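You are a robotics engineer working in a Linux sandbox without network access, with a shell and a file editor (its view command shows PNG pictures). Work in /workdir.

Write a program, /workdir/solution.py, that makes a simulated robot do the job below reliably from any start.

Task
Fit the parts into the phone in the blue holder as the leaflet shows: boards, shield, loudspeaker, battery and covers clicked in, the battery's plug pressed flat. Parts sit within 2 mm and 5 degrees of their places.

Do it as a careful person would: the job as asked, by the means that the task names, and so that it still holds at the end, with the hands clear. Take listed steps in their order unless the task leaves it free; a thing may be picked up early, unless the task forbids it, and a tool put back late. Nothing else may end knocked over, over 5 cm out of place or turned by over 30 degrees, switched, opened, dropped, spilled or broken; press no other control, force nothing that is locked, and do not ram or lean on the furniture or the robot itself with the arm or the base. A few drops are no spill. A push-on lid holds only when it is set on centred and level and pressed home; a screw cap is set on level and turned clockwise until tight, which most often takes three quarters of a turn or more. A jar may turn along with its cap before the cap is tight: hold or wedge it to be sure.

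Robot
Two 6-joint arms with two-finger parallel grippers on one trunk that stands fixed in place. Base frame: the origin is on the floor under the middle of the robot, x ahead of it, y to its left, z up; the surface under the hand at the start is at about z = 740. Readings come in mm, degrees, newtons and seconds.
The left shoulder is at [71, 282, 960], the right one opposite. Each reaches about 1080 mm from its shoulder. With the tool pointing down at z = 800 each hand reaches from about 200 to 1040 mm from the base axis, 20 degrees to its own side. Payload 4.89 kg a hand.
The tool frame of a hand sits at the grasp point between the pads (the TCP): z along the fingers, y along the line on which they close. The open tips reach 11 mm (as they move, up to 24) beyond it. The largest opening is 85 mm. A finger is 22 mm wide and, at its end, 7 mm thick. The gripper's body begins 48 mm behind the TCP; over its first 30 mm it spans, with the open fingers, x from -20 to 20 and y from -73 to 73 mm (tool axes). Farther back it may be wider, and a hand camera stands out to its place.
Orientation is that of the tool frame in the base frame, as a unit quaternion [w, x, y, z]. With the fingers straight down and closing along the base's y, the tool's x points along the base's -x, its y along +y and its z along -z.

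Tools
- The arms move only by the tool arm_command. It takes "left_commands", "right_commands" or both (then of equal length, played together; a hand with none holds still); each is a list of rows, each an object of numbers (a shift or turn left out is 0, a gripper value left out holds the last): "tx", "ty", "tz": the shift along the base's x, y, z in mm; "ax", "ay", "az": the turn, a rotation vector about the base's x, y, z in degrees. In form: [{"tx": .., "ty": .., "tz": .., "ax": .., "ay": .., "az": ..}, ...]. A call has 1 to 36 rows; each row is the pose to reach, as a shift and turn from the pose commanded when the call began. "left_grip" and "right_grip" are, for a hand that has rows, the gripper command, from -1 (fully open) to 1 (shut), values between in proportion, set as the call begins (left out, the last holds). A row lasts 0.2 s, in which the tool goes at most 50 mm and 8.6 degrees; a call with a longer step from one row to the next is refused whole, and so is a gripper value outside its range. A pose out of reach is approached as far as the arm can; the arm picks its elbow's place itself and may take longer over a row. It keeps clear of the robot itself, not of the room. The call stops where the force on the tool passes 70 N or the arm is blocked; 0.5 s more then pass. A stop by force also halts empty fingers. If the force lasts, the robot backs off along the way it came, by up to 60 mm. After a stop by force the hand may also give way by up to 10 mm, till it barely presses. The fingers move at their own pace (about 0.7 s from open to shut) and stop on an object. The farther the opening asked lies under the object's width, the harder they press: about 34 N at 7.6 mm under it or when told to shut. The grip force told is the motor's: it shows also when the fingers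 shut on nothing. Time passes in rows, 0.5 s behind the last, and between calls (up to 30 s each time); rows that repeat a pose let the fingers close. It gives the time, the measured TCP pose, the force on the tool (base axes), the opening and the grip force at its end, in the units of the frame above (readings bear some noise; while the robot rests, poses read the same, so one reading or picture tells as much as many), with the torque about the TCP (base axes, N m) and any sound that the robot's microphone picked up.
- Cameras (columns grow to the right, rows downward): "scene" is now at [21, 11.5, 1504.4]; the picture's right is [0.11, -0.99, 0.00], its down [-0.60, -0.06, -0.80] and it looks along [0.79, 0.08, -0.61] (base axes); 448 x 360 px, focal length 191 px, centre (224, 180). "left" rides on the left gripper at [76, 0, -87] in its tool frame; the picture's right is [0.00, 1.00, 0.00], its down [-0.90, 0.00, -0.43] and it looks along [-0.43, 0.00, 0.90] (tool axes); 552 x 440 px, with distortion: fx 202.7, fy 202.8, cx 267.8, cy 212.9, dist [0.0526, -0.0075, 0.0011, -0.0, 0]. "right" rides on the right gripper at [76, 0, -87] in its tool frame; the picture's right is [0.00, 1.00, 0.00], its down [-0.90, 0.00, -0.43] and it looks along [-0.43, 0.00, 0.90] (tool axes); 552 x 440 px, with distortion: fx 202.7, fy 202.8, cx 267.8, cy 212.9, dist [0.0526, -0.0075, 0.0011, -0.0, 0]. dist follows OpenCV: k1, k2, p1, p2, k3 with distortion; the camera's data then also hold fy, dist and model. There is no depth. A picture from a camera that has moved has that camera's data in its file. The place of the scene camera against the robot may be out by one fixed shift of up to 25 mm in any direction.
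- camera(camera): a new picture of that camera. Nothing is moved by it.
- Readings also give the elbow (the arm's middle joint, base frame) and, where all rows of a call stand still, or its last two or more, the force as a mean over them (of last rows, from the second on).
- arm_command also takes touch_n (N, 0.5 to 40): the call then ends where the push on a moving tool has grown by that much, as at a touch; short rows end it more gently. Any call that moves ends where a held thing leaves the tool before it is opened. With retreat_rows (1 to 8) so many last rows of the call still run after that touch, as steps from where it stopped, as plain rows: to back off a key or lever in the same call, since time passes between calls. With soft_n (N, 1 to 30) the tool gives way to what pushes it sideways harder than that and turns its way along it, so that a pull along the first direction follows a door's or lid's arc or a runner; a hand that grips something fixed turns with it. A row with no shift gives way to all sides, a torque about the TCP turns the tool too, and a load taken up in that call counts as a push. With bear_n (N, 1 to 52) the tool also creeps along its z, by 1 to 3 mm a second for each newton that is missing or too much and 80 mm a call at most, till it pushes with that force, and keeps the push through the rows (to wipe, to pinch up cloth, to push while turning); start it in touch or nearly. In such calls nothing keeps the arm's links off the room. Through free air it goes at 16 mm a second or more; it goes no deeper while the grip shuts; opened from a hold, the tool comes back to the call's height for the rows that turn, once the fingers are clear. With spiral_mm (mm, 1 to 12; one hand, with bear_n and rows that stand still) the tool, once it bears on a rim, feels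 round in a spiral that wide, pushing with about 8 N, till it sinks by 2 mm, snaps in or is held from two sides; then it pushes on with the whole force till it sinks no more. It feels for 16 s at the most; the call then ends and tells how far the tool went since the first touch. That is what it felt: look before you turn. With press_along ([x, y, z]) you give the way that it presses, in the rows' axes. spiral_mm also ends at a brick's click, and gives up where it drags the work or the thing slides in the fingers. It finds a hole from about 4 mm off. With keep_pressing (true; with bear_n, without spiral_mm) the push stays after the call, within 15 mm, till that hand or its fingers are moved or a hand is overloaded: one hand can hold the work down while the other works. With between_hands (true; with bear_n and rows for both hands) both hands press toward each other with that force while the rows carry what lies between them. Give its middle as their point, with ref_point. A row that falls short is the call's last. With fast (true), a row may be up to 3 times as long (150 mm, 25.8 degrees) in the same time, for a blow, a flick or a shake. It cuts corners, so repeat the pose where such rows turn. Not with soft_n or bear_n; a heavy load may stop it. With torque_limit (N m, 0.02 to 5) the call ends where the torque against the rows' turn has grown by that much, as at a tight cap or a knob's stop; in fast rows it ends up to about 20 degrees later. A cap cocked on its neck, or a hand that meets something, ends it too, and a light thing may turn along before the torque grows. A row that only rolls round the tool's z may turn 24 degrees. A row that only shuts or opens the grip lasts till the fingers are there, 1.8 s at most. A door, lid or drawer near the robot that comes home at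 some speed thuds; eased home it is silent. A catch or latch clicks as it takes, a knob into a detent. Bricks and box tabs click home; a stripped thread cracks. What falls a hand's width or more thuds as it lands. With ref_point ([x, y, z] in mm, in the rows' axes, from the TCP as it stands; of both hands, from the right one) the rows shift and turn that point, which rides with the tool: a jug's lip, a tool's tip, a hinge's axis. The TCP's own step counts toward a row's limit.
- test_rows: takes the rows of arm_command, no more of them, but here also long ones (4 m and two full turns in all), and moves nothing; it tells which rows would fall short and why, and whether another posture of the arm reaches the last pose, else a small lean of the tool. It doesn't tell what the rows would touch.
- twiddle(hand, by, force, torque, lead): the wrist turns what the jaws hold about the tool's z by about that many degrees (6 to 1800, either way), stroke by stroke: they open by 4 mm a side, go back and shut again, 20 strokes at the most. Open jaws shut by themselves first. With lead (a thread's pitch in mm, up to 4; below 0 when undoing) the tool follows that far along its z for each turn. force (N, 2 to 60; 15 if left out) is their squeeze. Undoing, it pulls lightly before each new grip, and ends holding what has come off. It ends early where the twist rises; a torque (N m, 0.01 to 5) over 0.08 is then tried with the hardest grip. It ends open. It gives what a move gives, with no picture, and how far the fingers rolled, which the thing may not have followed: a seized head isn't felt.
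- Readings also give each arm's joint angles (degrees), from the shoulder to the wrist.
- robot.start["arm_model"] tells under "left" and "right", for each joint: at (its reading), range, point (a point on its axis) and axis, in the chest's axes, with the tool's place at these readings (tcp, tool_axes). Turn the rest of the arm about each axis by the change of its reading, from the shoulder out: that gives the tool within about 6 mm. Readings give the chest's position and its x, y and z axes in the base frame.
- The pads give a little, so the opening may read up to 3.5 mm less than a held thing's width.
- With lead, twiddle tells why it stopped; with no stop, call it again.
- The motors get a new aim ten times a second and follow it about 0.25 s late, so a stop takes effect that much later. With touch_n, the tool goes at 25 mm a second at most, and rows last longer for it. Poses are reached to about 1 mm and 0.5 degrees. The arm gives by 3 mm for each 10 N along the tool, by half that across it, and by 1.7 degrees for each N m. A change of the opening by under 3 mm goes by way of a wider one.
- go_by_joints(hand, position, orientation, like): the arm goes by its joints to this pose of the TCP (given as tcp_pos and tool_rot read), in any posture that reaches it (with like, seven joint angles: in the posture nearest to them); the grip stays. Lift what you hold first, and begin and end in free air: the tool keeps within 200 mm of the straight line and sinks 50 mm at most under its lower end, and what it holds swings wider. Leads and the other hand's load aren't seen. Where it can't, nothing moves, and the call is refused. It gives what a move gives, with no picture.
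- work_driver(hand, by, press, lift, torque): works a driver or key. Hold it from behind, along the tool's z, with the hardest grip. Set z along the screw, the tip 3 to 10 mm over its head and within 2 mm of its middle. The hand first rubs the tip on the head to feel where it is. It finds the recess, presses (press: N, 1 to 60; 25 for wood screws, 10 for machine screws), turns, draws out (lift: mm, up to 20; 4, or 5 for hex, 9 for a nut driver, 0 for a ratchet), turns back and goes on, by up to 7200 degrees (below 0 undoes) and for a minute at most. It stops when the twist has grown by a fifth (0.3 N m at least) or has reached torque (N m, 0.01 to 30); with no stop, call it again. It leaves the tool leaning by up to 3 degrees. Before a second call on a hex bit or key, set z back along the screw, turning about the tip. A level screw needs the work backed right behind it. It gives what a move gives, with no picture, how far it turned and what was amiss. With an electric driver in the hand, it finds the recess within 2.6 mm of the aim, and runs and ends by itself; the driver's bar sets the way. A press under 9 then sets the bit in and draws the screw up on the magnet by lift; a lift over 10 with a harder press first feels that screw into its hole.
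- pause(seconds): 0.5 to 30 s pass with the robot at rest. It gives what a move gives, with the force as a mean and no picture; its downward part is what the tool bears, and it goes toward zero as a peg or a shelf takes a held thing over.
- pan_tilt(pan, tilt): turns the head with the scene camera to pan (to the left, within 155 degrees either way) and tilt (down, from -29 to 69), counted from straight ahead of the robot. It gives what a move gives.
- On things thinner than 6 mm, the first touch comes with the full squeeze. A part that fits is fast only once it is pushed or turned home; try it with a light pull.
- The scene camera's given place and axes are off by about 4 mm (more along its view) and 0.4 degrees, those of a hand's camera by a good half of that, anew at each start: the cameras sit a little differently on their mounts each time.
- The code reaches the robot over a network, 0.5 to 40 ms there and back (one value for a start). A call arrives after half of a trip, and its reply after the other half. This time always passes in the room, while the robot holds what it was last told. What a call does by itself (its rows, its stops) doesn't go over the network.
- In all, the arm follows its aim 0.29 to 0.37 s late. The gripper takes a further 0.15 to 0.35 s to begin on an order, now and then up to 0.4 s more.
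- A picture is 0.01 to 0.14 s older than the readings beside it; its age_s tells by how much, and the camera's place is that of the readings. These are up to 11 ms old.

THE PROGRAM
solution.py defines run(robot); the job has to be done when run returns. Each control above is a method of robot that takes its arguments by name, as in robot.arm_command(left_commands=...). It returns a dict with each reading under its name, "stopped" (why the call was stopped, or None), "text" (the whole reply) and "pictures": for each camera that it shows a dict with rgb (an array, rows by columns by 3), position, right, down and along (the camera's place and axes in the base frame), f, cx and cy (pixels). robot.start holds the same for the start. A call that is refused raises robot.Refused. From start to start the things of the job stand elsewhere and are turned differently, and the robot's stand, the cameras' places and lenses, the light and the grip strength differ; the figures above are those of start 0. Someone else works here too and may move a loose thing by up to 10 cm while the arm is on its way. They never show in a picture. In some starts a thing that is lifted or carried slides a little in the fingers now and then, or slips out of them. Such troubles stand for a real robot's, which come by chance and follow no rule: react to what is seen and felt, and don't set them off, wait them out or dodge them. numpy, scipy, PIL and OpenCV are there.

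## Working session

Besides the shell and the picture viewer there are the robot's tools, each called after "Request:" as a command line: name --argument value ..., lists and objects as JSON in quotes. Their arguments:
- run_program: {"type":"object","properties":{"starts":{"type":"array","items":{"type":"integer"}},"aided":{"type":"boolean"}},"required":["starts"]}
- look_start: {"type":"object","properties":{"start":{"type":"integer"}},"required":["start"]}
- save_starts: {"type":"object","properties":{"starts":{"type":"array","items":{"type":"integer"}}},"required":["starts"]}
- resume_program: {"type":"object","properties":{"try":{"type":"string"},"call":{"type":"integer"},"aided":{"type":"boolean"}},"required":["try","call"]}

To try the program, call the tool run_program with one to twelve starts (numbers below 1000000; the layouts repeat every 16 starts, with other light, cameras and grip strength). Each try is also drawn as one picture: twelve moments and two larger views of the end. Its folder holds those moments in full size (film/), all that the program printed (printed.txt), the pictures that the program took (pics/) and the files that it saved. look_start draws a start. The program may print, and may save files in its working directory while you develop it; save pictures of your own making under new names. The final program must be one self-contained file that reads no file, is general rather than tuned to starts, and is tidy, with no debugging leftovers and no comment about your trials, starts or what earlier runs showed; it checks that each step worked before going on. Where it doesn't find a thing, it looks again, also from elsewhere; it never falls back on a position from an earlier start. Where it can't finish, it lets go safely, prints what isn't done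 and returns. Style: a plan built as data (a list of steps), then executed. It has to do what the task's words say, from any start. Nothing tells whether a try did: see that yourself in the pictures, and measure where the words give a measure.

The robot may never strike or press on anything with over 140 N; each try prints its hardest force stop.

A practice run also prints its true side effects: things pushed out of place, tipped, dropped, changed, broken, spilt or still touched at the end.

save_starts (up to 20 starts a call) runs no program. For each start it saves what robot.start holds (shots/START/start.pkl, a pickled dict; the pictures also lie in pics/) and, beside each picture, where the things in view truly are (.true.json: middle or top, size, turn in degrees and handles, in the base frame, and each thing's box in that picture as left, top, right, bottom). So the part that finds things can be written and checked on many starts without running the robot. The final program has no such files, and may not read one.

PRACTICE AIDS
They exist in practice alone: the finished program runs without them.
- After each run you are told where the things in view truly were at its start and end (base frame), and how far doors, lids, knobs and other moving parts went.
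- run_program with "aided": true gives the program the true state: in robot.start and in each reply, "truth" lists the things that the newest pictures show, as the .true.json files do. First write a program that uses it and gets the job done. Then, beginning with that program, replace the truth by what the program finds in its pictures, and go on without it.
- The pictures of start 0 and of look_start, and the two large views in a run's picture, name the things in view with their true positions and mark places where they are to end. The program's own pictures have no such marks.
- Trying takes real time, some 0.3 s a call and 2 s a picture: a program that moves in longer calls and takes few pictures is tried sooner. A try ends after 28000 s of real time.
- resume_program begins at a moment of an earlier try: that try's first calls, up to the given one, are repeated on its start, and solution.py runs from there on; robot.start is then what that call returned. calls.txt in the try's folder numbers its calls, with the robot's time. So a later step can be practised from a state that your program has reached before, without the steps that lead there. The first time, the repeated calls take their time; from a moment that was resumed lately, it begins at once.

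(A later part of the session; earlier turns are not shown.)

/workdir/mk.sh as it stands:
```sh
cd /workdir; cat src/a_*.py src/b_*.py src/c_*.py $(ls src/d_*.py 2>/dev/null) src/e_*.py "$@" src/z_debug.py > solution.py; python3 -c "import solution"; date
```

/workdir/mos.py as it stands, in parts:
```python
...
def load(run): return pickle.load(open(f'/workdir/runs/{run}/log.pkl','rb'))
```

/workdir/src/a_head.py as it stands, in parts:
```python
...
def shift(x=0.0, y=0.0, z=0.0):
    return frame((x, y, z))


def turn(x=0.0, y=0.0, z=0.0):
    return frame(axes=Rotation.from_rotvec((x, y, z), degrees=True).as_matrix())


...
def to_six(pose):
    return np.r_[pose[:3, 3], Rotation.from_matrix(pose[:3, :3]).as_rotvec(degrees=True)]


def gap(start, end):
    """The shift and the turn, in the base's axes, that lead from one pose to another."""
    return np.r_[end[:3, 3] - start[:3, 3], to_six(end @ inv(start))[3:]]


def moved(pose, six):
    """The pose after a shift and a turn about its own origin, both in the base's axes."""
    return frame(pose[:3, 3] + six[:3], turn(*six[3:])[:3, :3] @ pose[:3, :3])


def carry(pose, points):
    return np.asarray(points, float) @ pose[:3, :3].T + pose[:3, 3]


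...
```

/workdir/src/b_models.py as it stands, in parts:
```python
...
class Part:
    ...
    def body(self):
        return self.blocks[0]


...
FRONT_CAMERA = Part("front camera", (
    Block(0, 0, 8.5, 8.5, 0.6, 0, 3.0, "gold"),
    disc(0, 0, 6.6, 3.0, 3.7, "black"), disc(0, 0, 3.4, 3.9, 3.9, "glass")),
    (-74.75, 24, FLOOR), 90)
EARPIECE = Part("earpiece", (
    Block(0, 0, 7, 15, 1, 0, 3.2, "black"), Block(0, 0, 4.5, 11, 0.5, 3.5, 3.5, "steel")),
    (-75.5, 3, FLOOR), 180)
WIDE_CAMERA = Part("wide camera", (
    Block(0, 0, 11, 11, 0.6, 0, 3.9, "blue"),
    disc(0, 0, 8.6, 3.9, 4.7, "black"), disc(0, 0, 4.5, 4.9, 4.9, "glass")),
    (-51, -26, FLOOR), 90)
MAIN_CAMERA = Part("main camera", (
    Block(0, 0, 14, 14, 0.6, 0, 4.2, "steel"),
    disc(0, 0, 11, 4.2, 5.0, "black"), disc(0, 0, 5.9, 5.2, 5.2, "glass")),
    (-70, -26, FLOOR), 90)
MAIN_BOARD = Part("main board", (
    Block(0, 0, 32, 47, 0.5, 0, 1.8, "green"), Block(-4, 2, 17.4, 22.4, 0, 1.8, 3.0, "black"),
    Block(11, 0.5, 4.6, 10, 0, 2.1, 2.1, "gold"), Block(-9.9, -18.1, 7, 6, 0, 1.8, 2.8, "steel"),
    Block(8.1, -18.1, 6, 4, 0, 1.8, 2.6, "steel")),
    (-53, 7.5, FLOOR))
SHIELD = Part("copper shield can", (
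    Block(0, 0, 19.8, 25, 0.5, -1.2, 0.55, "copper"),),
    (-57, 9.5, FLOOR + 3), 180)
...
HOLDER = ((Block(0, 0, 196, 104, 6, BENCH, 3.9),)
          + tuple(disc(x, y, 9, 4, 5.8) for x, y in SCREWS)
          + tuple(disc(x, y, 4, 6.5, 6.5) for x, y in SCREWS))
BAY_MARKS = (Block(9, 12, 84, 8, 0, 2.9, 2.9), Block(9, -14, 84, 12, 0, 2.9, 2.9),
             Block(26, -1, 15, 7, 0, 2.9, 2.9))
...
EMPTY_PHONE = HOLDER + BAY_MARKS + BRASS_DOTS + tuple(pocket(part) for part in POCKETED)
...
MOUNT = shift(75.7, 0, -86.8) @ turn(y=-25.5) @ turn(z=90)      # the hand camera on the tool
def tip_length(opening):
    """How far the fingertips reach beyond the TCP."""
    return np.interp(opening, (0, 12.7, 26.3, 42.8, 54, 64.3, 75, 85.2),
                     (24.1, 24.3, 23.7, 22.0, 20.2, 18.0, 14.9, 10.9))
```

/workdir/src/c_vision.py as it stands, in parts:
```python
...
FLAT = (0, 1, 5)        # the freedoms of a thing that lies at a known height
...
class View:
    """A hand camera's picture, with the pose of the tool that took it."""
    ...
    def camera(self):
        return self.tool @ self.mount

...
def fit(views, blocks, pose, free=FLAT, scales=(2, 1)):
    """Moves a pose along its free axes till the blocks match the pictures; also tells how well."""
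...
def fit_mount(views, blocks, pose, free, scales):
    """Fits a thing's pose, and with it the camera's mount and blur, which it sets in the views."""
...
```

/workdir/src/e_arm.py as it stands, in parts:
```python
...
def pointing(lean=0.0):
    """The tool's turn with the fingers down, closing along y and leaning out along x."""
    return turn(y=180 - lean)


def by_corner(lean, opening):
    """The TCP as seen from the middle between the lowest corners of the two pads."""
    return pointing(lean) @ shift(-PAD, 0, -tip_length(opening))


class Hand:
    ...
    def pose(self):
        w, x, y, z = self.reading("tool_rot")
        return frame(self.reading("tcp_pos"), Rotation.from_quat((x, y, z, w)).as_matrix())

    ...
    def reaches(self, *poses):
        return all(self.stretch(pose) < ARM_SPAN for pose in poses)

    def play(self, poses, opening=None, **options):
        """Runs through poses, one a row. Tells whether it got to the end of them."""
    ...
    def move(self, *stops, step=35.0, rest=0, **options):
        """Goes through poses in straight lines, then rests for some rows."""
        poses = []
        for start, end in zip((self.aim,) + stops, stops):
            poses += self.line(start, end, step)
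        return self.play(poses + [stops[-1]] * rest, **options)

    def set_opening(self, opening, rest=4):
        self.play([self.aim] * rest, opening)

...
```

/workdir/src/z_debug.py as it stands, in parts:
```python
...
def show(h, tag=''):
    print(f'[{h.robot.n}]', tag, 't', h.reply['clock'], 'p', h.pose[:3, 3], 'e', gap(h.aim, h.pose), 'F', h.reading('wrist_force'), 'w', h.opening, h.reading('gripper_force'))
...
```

View /workdir/shots/12/pics/000_left.png

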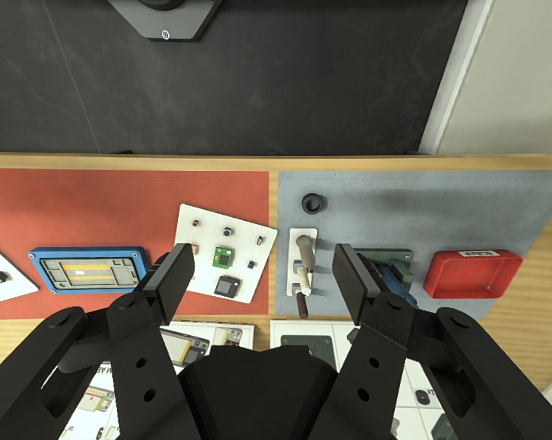

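```bash
cd /workdir && grep -v '^$' runs/008_start13/printed.txt | head -80; python3 -c "
import pickle
C=pickle.load(open('runs/008_start13/calls.pkl','rb'))
for c in C[-32:-18]: print(c[0], c[2], c[3]['left_tcp_pos'], c[3]['left_tool_rot'], c[3]['left_joint angles'], c[3]['left_elbow'], c[3]['clock'])
print(C[-1][3]['text'])
"; head -30 runs/008_start13/calls.txt
```

```text
z3 mean [-0.62  0.66  0.32  0.    0.    0.  ] sd [0.35 0.58 0.28 0.   0.   0.  ]
[[-0.14 -0.72 -0.11 -0.54 -0.46 -0.98 -1.1  -0.92]
 [ 1.53  0.79  1.07  1.18  0.77 -0.16  0.18 -0.07]
 [ 0.16  0.29  0.56  0.2  -0.23  0.46  0.77  0.35]
 [ 0.    0.    0.    0.    0.    0.    0.    0.  ]]
z10 mean [-0.73 -0.    0.05  0.    0.    0.  ] sd [0.44 0.62 0.34 0.   0.   0.  ]
[[-0.22 -0.68 -0.39 -0.72 -1.69 -0.36 -0.69 -1.09]
 [-0.88  0.01 -0.99 -0.13  0.71  0.03  0.66  0.57]
 [ 0.7   0.05 -0.24  0.39  0.17 -0.22  0.01 -0.42]
 [ 0.    0.    0.    0.    0.    0.    0.    0.  ]]
z10 r3 mean [-0.24  0.32 -0.5   0.    0.    0.  ] sd [0.37 0.28 0.23 0.   0.   0.  ]
[[-0.18 -0.44  0.56  0.   -0.6  -0.68 -0.4  -0.21]
 [ 0.67  0.52  0.15 -0.03  0.1   0.    0.46  0.67]
 [-0.79 -0.26 -0.35 -0.65 -0.49 -0.47 -0.17 -0.83]
 [ 0.    0.    0.    0.    0.    0.    0.    0.  ]]
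rot2 mean [ 0.11  0.32 -0.28  0.    0.   -0.06] sd [0.29 0.33 0.29 0.   0.   0.1 ]
[[ 0.36  0.37 -0.05  0.5   0.29 -0.13 -0.33 -0.16]
 [ 0.25  0.58 -0.26 -0.13  0.77  0.59  0.43  0.32]
 [ 0.1  -0.5  -0.26 -0.19 -0.21 -0.93 -0.21 -0.06]
 [ 0.03 -0.15 -0.08  0.08 -0.08 -0.26  0.03 -0.03]]
rot6 mean [-0.24 -0.34  0.44  0.    0.03  0.  ] sd [0.28 0.42 0.2  0.   0.05 0.1 ]
[[-0.35  0.08 -0.   -0.24 -0.64  0.07 -0.16 -0.67]
 [ 0.13 -0.28  0.28 -0.24 -0.43 -0.42 -1.21 -0.54]
 [ 0.01  0.47  0.33  0.37  0.69  0.58  0.47  0.63]
 [-0.02  0.14 -0.02 -0.09 -0.14 -0.09  0.09  0.14]]
z3 r12 mean [-0.06 -0.59 -0.07  0.    0.11 -0.23] sd [0.31 0.34 0.31 0.   0.   0.  ]
[[ 0.26 -0.06 -0.49  0.31 -0.31]
 [-1.03 -0.16 -0.23 -0.79 -0.76]
 [ 0.23  0.36 -0.32 -0.35 -0.29]
 [-0.23 -0.23 -0.23 -0.23 -0.23]]
[[ 0.  -0.1 -0.1 -0.1 -0.1 -0.3 -0.3 -0.3 -0.3 -0.3 -1.2 -1.1 -0.1 -0.2 -0.2 -0.2 -0.2 -0.4 -0.4 -0.4]
 [-0.5  0.6  0.5  0.5  0.6  1.3  1.2  1.2  1.2  1.2  0.6  0.7  1.6  1.4  1.5  1.5  1.5  2.2  2.1  2.2]
 [-0.1  0.   0.  -0.1  0.  -0.1 -0.1 -0.1 -0.1 -0.1 -0.1 -0.3 -0.1  0.1  0.1  0.1  0.1  0.   0.   0. ]]
[[-0.4 -0.4 -0.4 -0.4 -0.4 -0.4 -0.4 -0.4 -0.4 -0.4]
 [ 2.2  2.2  2.2  2.2  2.2  2.2  2.1  2.1  2.1  2.1]
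 [ 0.   0.   0.   0.   0.   0.   0.   0.   0.   0. ]]
real 77 cpu 0
46 {'left_commands': [{'tx': 0.5213800189052336, 'ty': -0.02564711280655274, 'tz': 2.734330712257929, 'ax': 0.0, 'ay': 0.0, 'az': 0.0}, {'tx': 0.5213800189052336, 'ty': -0.02564711280655274, 'tz': 2.734330712257929, 'ax': 0.0, 'ay': 0.0, 'az': 0.0}, {'tx': 0.5213800189052336, 'ty': -0.02564711280655274, 'tz': 2.734330712257929, 'ax': 0.0, 'ay': 0.0, 'az': 0.0}, {'tx': 0.5213800189052336, 'ty': -0.02564711280655274, 'tz': 2.734330712257929, 'ax': 0.0, 'ay': 0.0, 'az': 0.0}, {'tx': 0.5213800189052336, 'ty': -0.02564711280655274, 'tz': 2.734330712257929, 'ax': 0.0, 'ay': 0.0, 'az': 0.0}, {'tx': 0.5213800189052336, 'ty': -0.02564711280655274, 'tz': 2.734330712257929, 'ax': 0.0, 'ay': 0.0, 'az': 0.0}, {'tx': 0.5213800189052336, 'ty': -0.02564711280655274, 'tz': 2.734330712257929, 'ax': 0.0, 'ay': 0.0, 'az': 0.0}, {'tx': 0.5213800189052336, 'ty': -0.02564711280655274, 'tz': 2.734330712257929, 'ax': 0.0, 'ay': 0.0, 'az': 0.0}, {'tx': 0.5213800189052336, 'ty': -0.02564711280655274, 'tz': 2.734330712257929, 'ax': 0.0, 'ay': 0.0, 'az': 0.0}, {'tx': 0.5213800189052336, 'ty': -0.02564711280655274, 'tz': 2.734330712257929, 'ax': 0.0, 'ay': 0.0, 'az': 0.0}, {'tx': 0.5213800189052336, 'ty': -0.02564711280655274, 'tz': 2.734330712257929, 'ax': 0.0, 'ay': 0.0, 'az': 0.0}, {'tx': 0.5213800189052336, 'ty': -0.02564711280655274, 'tz': 2.734330712257929, 'ax': 0.0, 'ay': 0.0, 'az': 0.0}]} [790.0, 109.3, 851.0] [-0.001, 0.002, 1.0, 0.0] [13.3, 48.6, 0.0, 63.5, 112.1, 90.0, 13.1] [368.7, 339.4, 1241.2] 57.6
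47 {'left_commands': [{'tx': -0.3097107759127766, 'ty': -0.06047595200618616, 'tz': -1.288421214431196, 'ax': 0.0, 'ay': 0.0, 'az': 0.0}, {'tx': -0.3097107759127766, 'ty': -0.06047595200618616, 'tz': -1.288421214431196, 'ax': 0.0, 'ay': 0.0, 'az': 0.0}, {'tx': -0.3097107759127766, 'ty': -0.06047595200618616, 'tz': -1.288421214431196, 'ax': 0.0, 'ay': 0.0, 'az': 0.0}]} [790.0, 109.5, 849.8] [-0.001, 0.002, 1.0, 0.0] [13.3, 48.7, 0.0, 63.6, 112.2, 90.0, 13.1] [368.7, 339.4, 1241.2] 58.9
48 {'left_commands': [{'tx': 0.0, 'ty': 0.0, 'tz': 0.0, 'ax': 0.0, 'ay': 0.0, 'az': 0.0}]} [790.0, 109.5, 849.9] [-0.001, 0.002, 1.0, 0.0] [13.3, 48.7, 0.0, 63.6, 112.2, 90.0, 13.2] [368.7, 339.4, 1241.2] 59.8
49 {'left_commands': [{'tx': 0.0, 'ty': 0.09999999999999432, 'tz': 0.0, 'ax': 0.0, 'ay': 0.0, 'az': 0.0}]} [789.9, 110.6, 850.0] [-0.001, 0.002, 1.0, 0.0] [13.2, 48.6, 0.0, 63.7, 112.3, 90.0, 13.1] [368.7, 339.4, 1241.2] 60.7
50 {'left_commands': [{'tx': 0.0, 'ty': 0.10000000000000853, 'tz': 0.0, 'ax': 0.0, 'ay': 0.0, 'az': 0.0}]} [789.9, 110.5, 850.0] [-0.001, 0.002, 1.0, 0.0] [13.2, 48.6, 0.0, 63.7, 112.3, 90.0, 13.1] [368.7, 339.4, 1241.2] 61.6
51 {'left_commands': [{'tx': 0.0, 'ty': 0.09999999999999432, 'tz': 0.0, 'ax': 0.0, 'ay': 0.0, 'az': 0.0}]} [789.9, 110.5, 849.9] [-0.001, 0.002, 1.0, 0.0] [13.2, 48.6, 0.0, 63.7, 112.3, 90.0, 13.1] [368.7, 339.4, 1241.2] 62.4
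52 {'left_commands': [{'tx': 0.0, 'ty': 0.10000000000000853, 'tz': 0.0, 'ax': 0.0, 'ay': 0.0, 'az': 0.0}]} [789.9, 110.6, 850.0] [-0.001, 0.002, 1.0, 0.0] [13.2, 48.6, 0.0, 63.7, 112.3, 90.0, 13.1] [368.7, 339.4, 1241.2] 63.3
53 {'left_commands': [{'tx': 0.0, 'ty': 0.09999999999999432, 'tz': 0.0, 'ax': 0.0, 'ay': 0.0, 'az': 0.0}]} [789.7, 111.3, 849.9] [-0.001, 0.002, 1.0, 0.0] [13.2, 48.6, 0.0, 63.8, 112.3, 90.0, 13.0] [370.0, 339.4, 1241.5] 64.2
54 {'left_commands': [{'tx': 0.0, 'ty': 0.09999999999999432, 'tz': 0.0, 'ax': 0.0, 'ay': 0.0, 'az': 0.0}]} [789.7, 111.2, 849.9] [-0.001, 0.002, 1.0, 0.0] [13.2, 48.6, 0.0, 63.8, 112.3, 90.0, 13.0] [370.0, 339.4, 1241.5] 65.1
55 {'left_commands': [{'tx': 0.0, 'ty': 0.10000000000000853, 'tz': 0.0, 'ax': 0.0, 'ay': 0.0, 'az': 0.0}]} [789.7, 111.2, 849.9] [-0.001, 0.002, 1.0, 0.0] [13.2, 48.6, 0.0, 63.8, 112.3, 90.0, 13.0] [370.0, 339.4, 1241.5] 66.0
56 {'left_commands': [{'tx': 0.0, 'ty': 0.09999999999999432, 'tz': 0.0, 'ax': 0.0, 'ay': 0.0, 'az': 0.0}]} [789.7, 111.2, 849.9] [-0.001, 0.002, 1.0, 0.0] [13.2, 48.6, 0.0, 63.8, 112.3, 90.0, 13.0] [370.0, 339.4, 1241.5] 66.8
57 {'left_commands': [{'tx': 0.0, 'ty': 0.10000000000000853, 'tz': 0.0, 'ax': 0.0, 'ay': 0.0, 'az': 0.0}]} [789.7, 111.2, 849.9] [-0.001, 0.002, 1.0, 0.0] [13.2, 48.6, 0.0, 63.8, 112.3, 90.0, 13.0] [370.0, 339.4, 1241.5] 67.7
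58 {'left_commands': [{'tx': 0.0, 'ty': 0.09999999999999432, 'tz': 0.0, 'ax': 0.0, 'ay': 0.0, 'az': 0.0}]} [788.8, 110.6, 849.9] [-0.001, 0.002, 1.0, 0.0] [13.3, 48.5, 0.0, 63.9, 112.4, 90.0, 13.1] [368.2, 339.4, 1241.3] 68.6
59 {'left_commands': [{'tx': 0.0, 'ty': 0.09999999999999432, 'tz': 0.0, 'ax': 0.0, 'ay': 0.0, 'az': 0.0}]} [788.9, 110.7, 849.7] [-0.001, 0.002, 1.0, 0.0] [13.2, 48.5, 0.0, 63.9, 112.4, 90.0, 13.1] [368.2, 339.4, 1241.3] 69.5
clock: 85.3
left_tcp_pos: [789.6, 112.1, 850.0]
left_tool_rot: [-0.001, 0.002, 1.0, 0.0]
left_wrist_force: [0.2, -0.4, -0.3]
left_mean force: [-0.3, 0.0, -0.11]
left_ft_torque: [-0.03, 0.01, 0.03]
left_grip_width: 85.4
left_gripper_force: 0.0
left_joint angles: [13.1, 48.5, 0.0, 63.9, 112.4, 90.0, 12.9]
left_elbow: [367.7, 341.4, 1241.0]
right_tcp_pos: [537.9, -158.1, 1078.1]
right_tool_rot: [0.0, 0.0, 1.0, 0.0]
right_wrist_force: [0.0, 0.7, 0.0]
right_mean force: [0.18, -0.35, 0.03]
right_ft_torque: [-0.01, 0.0, -0.02]
right_grip_width: 85.2
right_gripper_force: 0.0
right_joint angles: [14.5, 5.6, 0.0, 93.7, 99.2, 90.0, 14.5]
right_elbow: [98.9, -402.3, 1384.0]
left joints allow a turn about the tool's z of: [180.0, -160.0]
chest position: [-0.0, 0.1, 959.9]
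chest axes: [[1.0, 0.0, 0.0], [0.0, 1.0, 0.0], [0.0, 0.0, 1.0]]
head pan, tilt: [4.6, 47.2]
1 3.9 s arm_command
2 4.8 s arm_command
3 5.7 s arm_command
4 6.5 s arm_command
5 7.4 s arm_command
6 8.3 s arm_command
7 9.2 s arm_command
8 10.0 s arm_command
9 10.9 s arm_command
10 11.8 s arm_command
11 12.7 s arm_command
12 13.6 s arm_command
13 14.4 s arm_command
14 15.3 s arm_command
15 16.2 s arm_command
16 17.1 s arm_command
17 17.9 s arm_command
18 19.2 s arm_command
19 20.5 s arm_command
20 21.8 s arm_command
21 23.1 s arm_command
22 24.4 s arm_command
23 25.6 s arm_command
24 26.9 s arm_command
25 28.2 s arm_command
26 29.1 s arm_command
27 29.9 s arm_command
28 30.8 s arm_command
29 31.7 s arm_command
30 32.6 s arm_command
```

```bash
cd /workdir && cat > e6.py <<'EOF'

def run(robot):
    hand = Hand(robot, 'left'); other = Hand(robot, 'right')
    other.move(shift(520, -380, 1000) @ pointing())
    c = TRUTH['phone frame']['centre'] if 'phone frame' in TRUTH else None
    print(list(TRUTH), c)
    c = [t for n, t in TRUTH.items() if 'phone' in n and 'battery' not in n]
    print(c)
    y = 50 if abs(robot.start['right_tcp_pos'][0] - 537.9) > 1 else 0
    phone = shift(765, y, 750) @ turn(z=-90)
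    rng = np.random.default_rng(0)
    base = shift(810, y, 785) @ pointing()
    hand.move(base, rest=3)
    state = {}
    def look(tag):
        pic = robot.camera(camera='left')['pictures']['left']
        v = View(pic, hand.aim, 85, MOUNT, 0.7)
        if not state:
            p, m = fit([v], HOLDER + BAY_MARKS, phone, FLAT, (4, 2))
            state['p'], m = fit([v], EMPTY_PHONE, p, range(6), (1,))
            state['t'] = hand.pose[:3, 3].copy(); state['c'] = np.array(pic['position'])
        p, m = fit([v], EMPTY_PHONE, state['p'], (0, 1, 2, 5), (1,))
        want = gap(base, hand.aim)[:3]
        print(tag, 'aim', want, 'seen err', -gap(state['p'], p)[[0, 1, 2, 5]], 'tcp err', hand.pose[:3, 3] - hand.aim[:3, 3], 'cam err', np.array(pic['position']) - state['c'] - want)
    look('first')
    for i in range(1, 13):
        hand.play([moved(base, np.array([0, .15 * i, 0, 0, 0, 0]))]); look('y')
    for i in range(1, 9):
        hand.play([moved(base, np.array([.15 * i, 1.8, 0, 0, 0, 0]))]); look('x')
    for i in range(8):
        hand.play([moved(base, np.r_[rng.uniform(-.5, .5, 2), 3 * (i % 2), 0, 0, 0])]); look('hop')
    for i in range(6):
        hand.move(moved(base, np.r_[rng.uniform(-50, 50, 2), 50, 0, 0, 0]), base, rest=2); look('far')
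EOF
sh mk.sh e6.py
```

```text
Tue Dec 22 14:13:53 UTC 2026
```

Request:
run_program --starts '[12,13]' --aided true

```text
start 12: the program ran to its end; ended at 56 s after 71 calls; force stops 0; side effects: none; picture: runs/009_start12/film.png
truly, at the start (base frame, mm): main camera middle [674.0, 314.0, 755.0], turned -102.0 degrees; wide camera middle [750.0, 355.0, 755.0], turned -116.0 degrees; front camera middle [657.0, 259.0, 754.0], turned -104.0 degrees; earpiece middle [693.0, 373.0, 754.0], turned -113.0 degrees; main board middle [733.0, 300.0, 754.0], turned -105.0 degrees; copper shield can middle [714.0, 240.0, 752.0], turned -112.0 degrees; charging board middle [790.0, -182.0, 754.0], turned -68.0 degrees; loudspeaker box middle [773.0, -129.0, 754.0], turned -79.0 degrees; yellow-edged phone battery middle [689.0, -195.0, 754.0], turned -71.0 degrees; main board cover middle [809.0, 303.0, 752.0], turned -111.0 degrees; white antenna cover middle [807.0, -237.0, 752.0], turned -69.0 degrees; steel heater tube middle [695.0, 455.0, 789.0], turned -90.0 degrees; knurled ring nut middle [620.0, 465.0, 747.0], turned -90.0 degrees; new heater middle [755.0, 455.0, 782.0], turned -90.0 degrees; small parts board middle [743.0, 292.0, 746.0], turned -108.0 degrees; heater stand middle [755.0, 455.0, 753.0], turned -90.0 degrees
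truly, at the end (base frame, mm): vibration motor middle [785.0, 226.0, 754.0], turned -108.0 degrees; loudspeaker box middle [773.0, -129.0, 754.0], turned -79.0 degrees; yellow-edged phone battery middle [689.0, -195.0, 754.0], turned -71.0 degrees; white antenna cover middle [807.0, -237.0, 752.0], turned -69.0 degrees; empty phone frame middle [765.0, 50.0, 754.0], turned -90.0 degrees; phone leaflet middle [1011.0, 138.0, 873.0], turned -95.0 degrees; battery ribbon plug middle [681.0, -147.0, 761.0], turned to 45.0 degrees (shut 0.0, open 70.0); small parts board middle [743.0, 292.0, 746.0], turned -108.0 degrees; battery parts board middle [747.0, -195.0, 746.0], turned -73.0 degrees; purple cloth middle [785.0, -528.0, 761.0], its own corners [[711.0, -482.0, 747.0], [776.0, -546.0, 740.0], [742.0, -577.0, 758.0], [811.0, -437.0, 742.0]], 24% lying open
truly, parts that move: battery ribbon plug turns from 0 (shut) to 70 (open) degrees: 45 at the start, 45 to 45 on the way, 45 at the end
2.38  1.28 -0.01] tcp err [-0.6 -0.2  0.8] cam err [-1.1 -2.3  1.4]
far aim [0. 0. 0.] seen err [-1.   -2.11  2.7   0.01] tcp err [-0.6  0.   2.1] cam err [-1.4 -2.2  3. ]
far aim [0. 0. 0.] seen err [-1.66 -1.67  0.2  -0.  ] tcp err [-1.3  0.4 -0.3] cam err [-1.7 -1.7  0.4]
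far aim [0. 0. 0.] seen err [-1.69 -2.19  0.91 -0.  ] tcp err [-1.4  0.1  0. ] cam err [-1.8 -2.2  0.9]
far aim [0. 0. 0.] seen err [-1.08 -2.33 -0.02 -0.01] tcp err [-0.6 -0.4 -0.5] cam err [-1.2 -2.4  0. ]
real 91 cpu 13

start 13: the program ran to its end; ended at 51 s after 71 calls; force stops 0; side effects: none; picture: runs/009_start13/film.png
truly, at the start (base frame, mm): main camera middle [619.0, 261.0, 755.0], turned -103.0 degrees; wide camera middle [696.0, 301.0, 755.0], turned -117.0 degrees; front camera middle [601.0, 206.0, 754.0], turned -105.0 degrees; earpiece middle [639.0, 320.0, 754.0], turned -114.0 degrees; vibration motor middle [729.0, 171.0, 754.0], turned -109.0 degrees; main board middle [678.0, 246.0, 754.0], turned -106.0 degrees; copper shield can middle [658.0, 187.0, 752.0], turned -113.0 degrees; charging board middle [752.0, -237.0, 754.0], turned -83.0 degrees; loudspeaker box middle [750.0, -182.0, 754.0], turned -94.0 degrees; yellow-edged phone battery middle [651.0, -223.0, 754.0], turned -86.0 degrees; main board cover middle [754.0, 247.0, 752.0], turned -112.0 degrees; white antenna cover middle [754.0, -295.0, 752.0], turned -84.0 degrees; steel heater tube middle [695.0, 405.0, 789.0], turned -90.0 degrees; knurled ring nut middle [620.0, 415.0, 747.0], turned -90.0 degrees; new heater middle [755.0, 405.0, 782.0], turned -90.0 degrees; burnt heater middle [815.0, 405.0, 782.0], turned -90.0 degrees
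truly, at the end (base frame, mm): vibration motor middle [729.0, 171.0, 754.0], turned -109.0 degrees; charging board middle [752.0, -237.0, 754.0], turned -83.0 degrees; yellow-edged phone battery middle [651.0, -223.0, 754.0], turned -86.0 degrees; white antenna cover middle [754.0, -295.0, 752.0], turned -84.0 degrees; empty phone frame middle [765.0, 0.0, 754.0], turned -90.0 degrees; phone leaflet middle [1017.0, -95.0, 873.0], turned -73.0 degrees; battery ribbon plug middle [656.0, -175.0, 761.0], turned to 45.0 degrees (shut 0.0, open 70.0); battery parts board middle [707.0, -239.0, 746.0], turned -88.0 degrees; small parts board middle [688.0, 238.0, 746.0], turned -109.0 degrees; purple cloth middle [785.0, -578.0, 761.0], its own corners [[711.0, -531.0, 747.0], [776.0, -596.0, 740.0], [742.0, -626.0, 758.0], [811.0, -487.0, 742.0]], 24% lying open
truly, parts that move: battery ribbon plug turns from 0 (shut) to 70 (open) degrees: 45 at the start, 45 to 45 on the way, 45 at the end
-1.21  0.41  0.01] tcp err [ 0.  -0.1  0.4] cam err [ 0.  -1.1  0.5]
far aim [0. 0. 0.] seen err [-2.09 -2.11 -1.34  0.04] tcp err [-1.9 -1.1 -1. ] cam err [-2.1 -2.  -1.3]
far aim [0. 0. 0.] seen err [-1.56 -1.07  0.32  0.02] tcp err [-1.4  0.   0.2] cam err [-1.5 -0.9  0.2]
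far aim [0. 0. 0.] seen err [-0.23 -1.93  0.16  0.02] tcp err [ 0.1 -0.8  0.2] cam err [-0.2 -1.6  0.1]
far aim [0. 0. 0.] seen err [-0.4  -0.29 -0.35  0.02] tcp err [-0.1  0.8 -0.2] cam err [-0.3 -0.3 -0.4]
real 81 cpu 7
```

```bash
cd /workdir && grep 'seen err' runs/009_start12/printed.txt; grep 'seen err' runs/009_start13/printed.txt
```

```text
first aim [0. 0. 0.] seen err [ 0.  0.  0. -0.] tcp err [ 0.6  2.  -0.7] cam err [0. 0. 0.]
y aim [0.   0.15 0.  ] seen err [-0.06 -0.15  0.   -0.  ] tcp err [ 0.6   1.85 -0.7 ] cam err [ 0.   -0.15  0.  ]
y aim [0.  0.3 0. ] seen err [ 0.15 -1.27 -0.09 -0.  ] tcp err [ 0.7  0.8 -0.6] cam err [ 0.1 -1.4 -0.2]
y aim [0.   0.45 0.  ] seen err [ 0.21 -1.43 -0.01 -0.01] tcp err [ 0.7   0.65 -0.5 ] cam err [ 0.1  -1.55 -0.1 ]
y aim [0.  0.6 0. ] seen err [ 0.2  -1.58 -0.03 -0.01] tcp err [ 0.7  0.5 -0.5] cam err [ 0.1 -1.7 -0.1]
y aim [0.   0.75 0.  ] seen err [-0.67 -2.07  0.22 -0.02] tcp err [ 0.1  -0.05 -0.4 ] cam err [-0.7  -1.95  0.1 ]
y aim [0.  0.9 0. ] seen err [-0.67 -2.15  0.13 -0.01] tcp err [ 0.1 -0.2 -0.5] cam err [-0.6 -2.   0. ]
y aim [0.   1.05 0.  ] seen err [-0.66 -2.3   0.16 -0.01] tcp err [ 0.1  -0.35 -0.4 ] cam err [-0.6  -2.15  0.1 ]
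y aim [0.  1.2 0. ] seen err [-0.67 -2.46  0.16 -0.01] tcp err [ 0.1 -0.5 -0.4] cam err [-0.6 -2.3  0.1]
y aim [0.   1.35 0.  ] seen err [-0.67 -2.6   0.16 -0.01] tcp err [ 0.1  -0.65 -0.4 ] cam err [-0.6  -2.45  0.1 ]
y aim [0.  1.5 0. ] seen err [-0.67 -2.75  0.16 -0.01] tcp err [ 0.1 -0.8 -0.4] cam err [-0.6 -2.6  0.1]
y aim [0.   1.65 0.  ] seen err [-0.66 -2.9   0.16 -0.01] tcp err [ 0.1  -0.95 -0.4 ] cam err [-0.6  -2.75  0.1 ]
y aim [0.  1.8 0. ] seen err [-0.66 -3.05  0.16 -0.01] tcp err [ 0.1 -1.1 -0.4] cam err [-0.6 -2.9  0.1]
x aim [0.15 1.8  0.  ] seen err [-0.82 -3.05  0.16 -0.01] tcp err [-0.05 -1.1  -0.4 ] cam err [-0.75 -2.9   0.1 ]
x aim [0.3 1.8 0. ] seen err [-0.96 -3.05  0.16 -0.01] tcp err [-0.2 -1.1 -0.4] cam err [-0.9 -2.9  0.1]
x aim [0.45 1.8  0.  ] seen err [-1.12 -3.05  0.16 -0.01] tcp err [-0.35 -1.1  -0.4 ] cam err [-1.05 -2.9   0.1 ]
x aim [0.6 1.8 0. ] seen err [-1.26 -3.06  0.16 -0.01] tcp err [-0.5 -1.1 -0.4] cam err [-1.2 -2.9  0.1]
x aim [0.75 1.8  0.  ] seen err [-0.45 -2.74  0.1  -0.01] tcp err [ 0.15 -0.8  -0.4 ] cam err [-0.35 -2.7   0.2 ]
x aim [0.9 1.8 0. ] seen err [-0.58 -2.79  0.21 -0.01] tcp err [ 0.  -0.8 -0.3] cam err [-0.6 -2.8  0.3]
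x aim [1.05 1.8  0.  ] seen err [-0.73 -2.78  0.2  -0.01] tcp err [-0.15 -0.8  -0.3 ] cam err [-0.75 -2.8   0.3 ]
x aim [1.2 1.8 0. ] seen err [-0.88 -2.78  0.19 -0.01] tcp err [-0.3 -0.8 -0.3] cam err [-0.9 -2.8  0.3]
hop aim [ 0.14 -0.23  0.  ] seen err [-1.34 -2.37  1.29 -0.02] tcp err [-0.84 -0.37  0.7 ] cam err [-1.24 -2.37  1.4 ]
hop aim [-0.46 -0.48  3.  ] seen err [-1.6  -2.18  0.75 -0.01] tcp err [-1.04 -0.22  0.2 ] cam err [-1.74 -2.42  0.9 ]
hop aim [0.31 0.41 0.  ] seen err [-1.38 -2.77  0.68 -0.01] tcp err [-0.71 -0.81  0.2 ] cam err [-1.61 -2.81  1.  ]
hop aim [0.11 0.23 3.  ] seen err [-1.16 -2.62  0.98 -0.  ] tcp err [-0.61 -0.63  0.4 ] cam err [-1.51 -2.53  1.1 ]
hop aim [0.04 0.44 0.  ] seen err [-1.12 -2.84  0.71 -0.01] tcp err [-0.54 -0.74  0.2 ] cam err [-1.14 -3.04  0.6 ]
hop aim [ 0.32 -0.5   3.  ] seen err [-0.47 -2.45  0.77 -0.  ] tcp err [ 0.08 -0.6   0.1 ] cam err [-0.72 -2.3   0.8 ]
hop aim [ 0.36 -0.47  0.  ] seen err [-0.4  -2.4   1.55  0.  ] tcp err [-0.06 -0.33  1.1 ] cam err [-0.56 -2.33  1.6 ]
hop aim [ 0.23 -0.32  3.  ] seen err [-0.34 -2.54  0.56  0.  ] tcp err [ 0.27 -0.38  0.  ] cam err [-0.43 -2.48  0.6 ]
far aim [0. 0. 0.] seen err [ 0.45 -3.09  1.87 -0.01] tcp err [ 1.  -0.9  1.4] cam err [ 0.3 -3.3  2.1]
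far aim [0. 0. 0.] seen err [-1.16 -2.38  1.28 -0.01] tcp err [-0.6 -0.2  0.8] cam err [-1.1 -2.3  1.4]
far aim [0. 0. 0.] seen err [-1.   -2.11  2.7   0.01] tcp err [-0.6  0.   2.1] cam err [-1.4 -2.2  3. ]
far aim [0. 0. 0.] seen err [-1.66 -1.67  0.2  -0.  ] tcp err [-1.3  0.4 -0.3] cam err [-1.7 -1.7  0.4]
far aim [0. 0. 0.] seen err [-1.69 -2.19  0.91 -0.  ] tcp err [-1.4  0.1  0. ] cam err [-1.8 -2.2  0.9]
far aim [0. 0. 0.] seen err [-1.08 -2.33 -0.02 -0.01] tcp err [-0.6 -0.4 -0.5] cam err [-1.2 -2.4  0. ]
first aim [0. 0. 0.] seen err [ 0. -0.  0. -0.] tcp err [0.3 1.  0.1] cam err [0. 0. 0.]
y aim [0.   0.15 0.  ] seen err [ 0.01 -0.1   0.08  0.02] tcp err [0.3  0.95 0.2 ] cam err [ 0.   -0.15  0.1 ]
y aim [0.  0.3 0. ] seen err [-0.   -0.24  0.08  0.02] tcp err [0.3 0.8 0.2] cam err [ 0.  -0.3  0.1]
y aim [0.   0.45 0.  ] seen err [ 0.01 -0.4   0.09  0.02] tcp err [0.3  0.65 0.2 ] cam err [ 0.   -0.45  0.1 ]
y aim [0.  0.6 0. ] seen err [ 0.01 -0.55  0.08  0.02] tcp err [0.3 0.5 0.2] cam err [ 0.  -0.6  0.1]
y aim [0.   0.75 0.  ] seen err [-0.   -0.7   0.08  0.02] tcp err [0.3  0.35 0.2 ] cam err [ 0.   -0.75  0.1 ]
y aim [0.  0.9 0. ] seen err [ 0.01 -0.85  0.08  0.02] tcp err [0.3 0.2 0.2] cam err [ 0.  -0.9  0.1]
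y aim [0.   1.05 0.  ] seen err [-0.01 -0.99  0.06  0.02] tcp err [0.3  0.05 0.2 ] cam err [ 0.   -1.05  0.1 ]
y aim [0.  1.2 0. ] seen err [-0.   -1.14  0.08  0.02] tcp err [ 0.3 -0.1  0.2] cam err [ 0.  -1.2  0.1]
y aim [0.   1.35 0.  ] seen err [-0.81 -1.4   0.19  0.02] tcp err [-0.7  -0.35  0.3 ] cam err [-0.8  -1.35  0.1 ]
y aim [0.  1.5 0. ] seen err [-0.79 -1.41 -0.05  0.02] tcp err [-0.7 -0.3  0.1] cam err [-0.7 -1.3 -0.1]
y aim [0.   1.65 0.  ] seen err [-0.77 -1.57  0.01  0.02] tcp err [-0.7  -0.55  0.1 ] cam err [-0.7  -1.55 -0.1 ]
y aim [0.  1.8 0. ] seen err [-0.78 -0.68  0.09  0.02] tcp err [-0.6  0.3  0.2] cam err [-0.8 -0.3 -0.2]
x aim [0.15 1.8  0.  ] seen err [-0.99 -0.72 -0.01  0.02] tcp err [-0.75  0.2   0.1 ] cam err [-0.95 -0.4  -0.3 ]
x aim [0.3 1.8 0. ] seen err [-0.16 -0.61 -0.12  0.02] tcp err [0.1 0.5 0. ] cam err [-0.1 -0.8 -0.1]
x aim [0.45 1.8  0.  ] seen err [-0.28 -0.67  0.03  0.02] tcp err [-0.05  0.5   0.1 ] cam err [-0.35 -0.8   0.  ]
x aim [0.6 1.8 0. ] seen err [-0.46 -0.67 -0.03  0.02] tcp err [-0.2  0.5  0.1] cam err [-0.5 -0.8  0. ]
x aim [0.75 1.8  0.  ] seen err [-0.6  -0.66 -0.01  0.02] tcp err [-0.35  0.5   0.1 ] cam err [-0.65 -0.8   0.  ]
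x aim [0.9 1.8 0. ] seen err [-0.75 -0.67 -0.01  0.02] tcp err [-0.5  0.5  0.1] cam err [-0.8 -0.8  0. ]
x aim [1.05 1.8  0.  ] seen err [-0.91 -0.66 -0.02  0.01] tcp err [-0.65  0.5   0.1 ] cam err [-0.95 -0.8   0.  ]
x aim [1.2 1.8 0. ] seen err [-1.05 -0.67 -0.01  0.02] tcp err [-0.8  0.5  0.1] cam err [-1.1 -0.8  0. ]
hop aim [ 0.14 -0.23  0.  ] seen err [-0.82 -0.85 -1.03  0.02] tcp err [-0.54  0.03 -1.1 ] cam err [-0.84 -0.77 -0.9 ]
hop aim [-0.46 -0.48  3.  ] seen err [-0.99 -1.68 -0.3   0.02] tcp err [-0.84 -0.62 -0.2 ] cam err [-1.04 -1.62  0.  ]
hop aim [0.31 0.41 0.  ] seen err [-0.61 -1.37 -0.22  0.02] tcp err [-0.41 -0.21 -0.2 ] cam err [-0.51 -1.31 -0.2 ]
hop aim [0.11 0.23 3.  ] seen err [-0.43 -1.24 -0.47  0.03] tcp err [-0.31 -0.13 -0.5 ] cam err [-0.21 -1.13 -0.4 ]
hop aim [0.04 0.44 0.  ] seen err [-0.34 -1.49  0.05  0.02] tcp err [-0.14 -0.44  0.2 ] cam err [-0.44 -1.24  0.  ]
hop aim [ 0.32 -0.5   3.  ] seen err [-0.68 -0.57  0.14  0.04] tcp err [-0.62  0.6   0.1 ] cam err [-0.62 -0.4   0.  ]
hop aim [ 0.36 -0.47  0.  ] seen err [-0.71 -0.61 -0.21  0.02] tcp err [-0.66  0.27 -0.3 ] cam err [-0.76 -0.43 -0.1 ]
hop aim [ 0.23 -0.32  3.  ] seen err [-0.63 -0.79 -0.87  0.01] tcp err [-0.43  0.22 -0.8 ] cam err [-0.63 -0.78 -0.9 ]
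far aim [0. 0. 0.] seen err [ 0.27 -0.8   0.95  0.02] tcp err [0.3 0.3 1. ] cam err [ 0.3 -0.7  1. ]
far aim [0. 0. 0.] seen err [-0.08 -1.21  0.41  0.01] tcp err [ 0.  -0.1  0.4] cam err [ 0.  -1.1  0.5]
far aim [0. 0. 0.] seen err [-2.09 -2.11 -1.34  0.04] tcp err [-1.9 -1.1 -1. ] cam err [-2.1 -2.  -1.3]
far aim [0. 0. 0.] seen err [-1.56 -1.07  0.32  0.02] tcp err [-1.4  0.   0.2] cam err [-1.5 -0.9  0.2]
far aim [0. 0. 0.] seen err [-0.23 -1.93  0.16  0.02] tcp err [ 0.1 -0.8  0.2] cam err [-0.2 -1.6  0.1]
far aim [0. 0. 0.] seen err [-0.4  -0.29 -0.35  0.02] tcp err [-0.1  0.8 -0.2] cam err [-0.3 -0.3 -0.4]
```

```bash
cd /workdir && cat > x_common.py <<'EOF'

def calib_poses(hand, phone):
    centre = carry(phone, (-25 * hand.outward, 0, 42))
    heading = np.degrees(np.arctan2(*(centre - hand.root)[1::-1])) * 0.5
    poses = []
    for spin, extra, up in ((0, 0, 40), (-75, 0, 0), (-25, 22, 5), (25, 0, 0), (75, 0, 0)):
        for back in range(0, 200, 5):
            lean = extra + min(back, 40) * 0.3
            pose = shift(*centre) @ turn(z=heading) @ shift(30 - back, 0, up) @ pointing(lean) @ turn(z=spin)
            if hand.reaches(pose): break
        poses.append(pose)
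    return poses

def calibrate(hand, phone):
    views = []
    for pose in calib_poses(hand, phone):
        hand.move(pose, rest=3, opening=85); views.append(hand.look())
    phone, m = fit_mount(views, HOLDER + BAY_MARKS, phone, FLAT, (4, 2))
    phone, m = fit_mount(views, EMPTY_PHONE, phone, FLAT, (1,))
    hand.mount, hand.blur = views[0].mount, views[0].blur
    print('calib', hand.side, to_six(phone), m, to_six(inv(MOUNT) @ views[0].mount), views[0].blur, 'call', hand.robot.n)
    return phone

def up(pose, z): return moved(pose, np.array([0, 0, z, 0, 0, 0.]))
def park(hand): hand.move(up(hand.aim, 60), shift(560, 400 * hand.outward, 980) @ pointing())

def settle(hand, target, tol=(0.2, 0.2, 0.35), tries=25):
    bias = np.zeros(6)
    for i in range(tries):
        miss = gap(hand.pose, target)
        if np.all(np.abs(miss[:3]) <= tol): break
        bias[:3] += 0.3 * miss[:3]
        aim = moved(target, bias)
        hand.play([moved(aim, np.array([0, 1.5, 2, 0, 0, 0])), aim, aim])
    return i, miss[:3]

def truth_pose(part):
    t = TRUTH[part.name]
    return shift(t['centre'][0], t['centre'][1], 752) @ turn(z=t['yaw'])

def tr(part):
    t = TRUTH[part.name]; p = TRUTH['empty phone frame']['centre']
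    return f"truth dx {-(t['centre'][1]-p[1]) - part.place[0]:.2f} dy {t['centre'][0]-p[0] - part.place[1]:.2f} yaw {t['yaw']+90} tilt {t['tilt']} z {t['foot_top_z']}"

GRIP = {'main board': 0.2, 'charging board': 0.2, 'copper shield can': -1.0, 'main board cover': -1.3, 'white antenna cover': -1.3}

def pick(hand, part, lean=0, off=0.0):
    w = part.body.length
    wide = min(85, w + 12)
    g = GRIP.get(part.name, 1.2)
    grip = shift(0, off, g) @ turn(z=90) @ pointing() @ shift(0, 0, -tip_length(w))
    pose = truth_pose(part)
    hand.move(up(hand.aim, 20), up(pose @ grip, 40), up(pose @ grip, 15), opening=min(85, w + 30), rest=2)
    pose, m = fit([hand.look()], part.blocks, pose)
    print('==', part.name, 'found', to_six(pose), m)
    hand.move(up(pose @ grip, 8), opening=wide, rest=3)
    hand.move(pose @ grip, step=3, rest=1)
    print('  settle', settle(hand, pose @ grip, (0.8, 0.5, 0.25)))
    pose, m = fit([hand.look()], part.blocks, pose, scales=(1,))
    before = inv(hand.pose) @ pose
    hand.set_opening(w - 4); show(hand, 'closed')
    hand.move(up(hand.aim, 25), step=10, rest=1)
    v = hand.look()
    held, m2 = fit([v], part.blocks, v.tool @ before, scales=(1,))
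    held = inv(v.tool) @ held
    print('  before', to_six(grip @ before), m, 'held', to_six(grip @ held), m2, TRUTH[part.name])
    return held

def place(hand, part, held, phone, tip, err=(0, 0)):
    w = part.body.length
    goal = shift(*part.place) @ shift(*err) @ inv(held)
    goal[2, 3] = tip + tip_length(w)
    hand.move(up(phone @ goal, 25), up(phone @ goal, 4), rest=2)
    v = hand.look()
    local, m = fit([v], EMPTY_PHONE, phone, scales=(1,))
    print('  phone', to_six(local), m)
    hand.move(local @ goal, step=2, rest=1)
    print('  settle', settle(hand, local @ goal)); show(hand, 'hover')
    hand.look()
    hand.set_opening(min(85, w + 4)); show(hand, 'open')
    hand.move(up(hand.aim, 5), step=5)
    hand.move(up(hand.aim, 5), opening=min(85, w + 40), rest=3)
    check(hand, part, local)
    return local

def check(hand, part, phone):
    v = hand.look()
    local, m = fit([v], EMPTY_PHONE, phone, scales=(1,))
    p, m = fit([v], part.blocks, local @ shift(*part.place), scales=(1,))
    print('  placed', to_six(inv(local @ shift(*part.place)) @ p), m, tr(part), 'call', hand.robot.n)

def press(hand, part, phone, force=10):
    at = phone @ shift(*part.place[:2], 14) @ turn(z=90) @ by_corner(25, 0)
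    hand.move(up(at, 8), opening=0, rest=3)
    hand.move(at, step=4)
    hand.move(up(at, -12), step=0.5, touch_n=3); show(hand, 'touch')
    z = lambda: to_six(inv(phone) @ hand.pose @ inv(by_corner(25, 0)))[:3]
    print('  touch z', z(), 'expected', part.place[2] + max(b.face for b in part.blocks if abs(b.x) < b.length / 2))
    hand.play([hand.aim] * 8, bear_n=force, press_along=[0, 0, -1]); show(hand, 'bear'); print('  z', z())
    hand.move(up(at, 8), step=6)
EOF
cat > e7.py <<'EOF'

def run(robot):
    hand = Hand(robot, 'left'); other = Hand(robot, 'right')
    park(other)
    hand.move(shift(760, 150, 900) @ pointing()); hand.look()
    phone = shift(*TRUTH['empty phone frame']['centre'][:2], 750) @ turn(z=-90)
    phone = calibrate(hand, phone)
    for part, tip in ((FRONT_CAMERA, 8.7), (EARPIECE, 8.7), (WIDE_CAMERA, 8.7), (MAIN_CAMERA, 8.7), (MAIN_BOARD, 7.1), (SHIELD, 7.3)):
        held = pick(hand, part)
        local = place(hand, part, held, phone, tip)
        press(hand, part, local)
    hand.move(up(hand.aim, 5), opening=85, rest=3); hand.look()
    park(hand)
EOF
sh mk.sh x_common.py e7.py
```

```text
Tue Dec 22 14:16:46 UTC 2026
```

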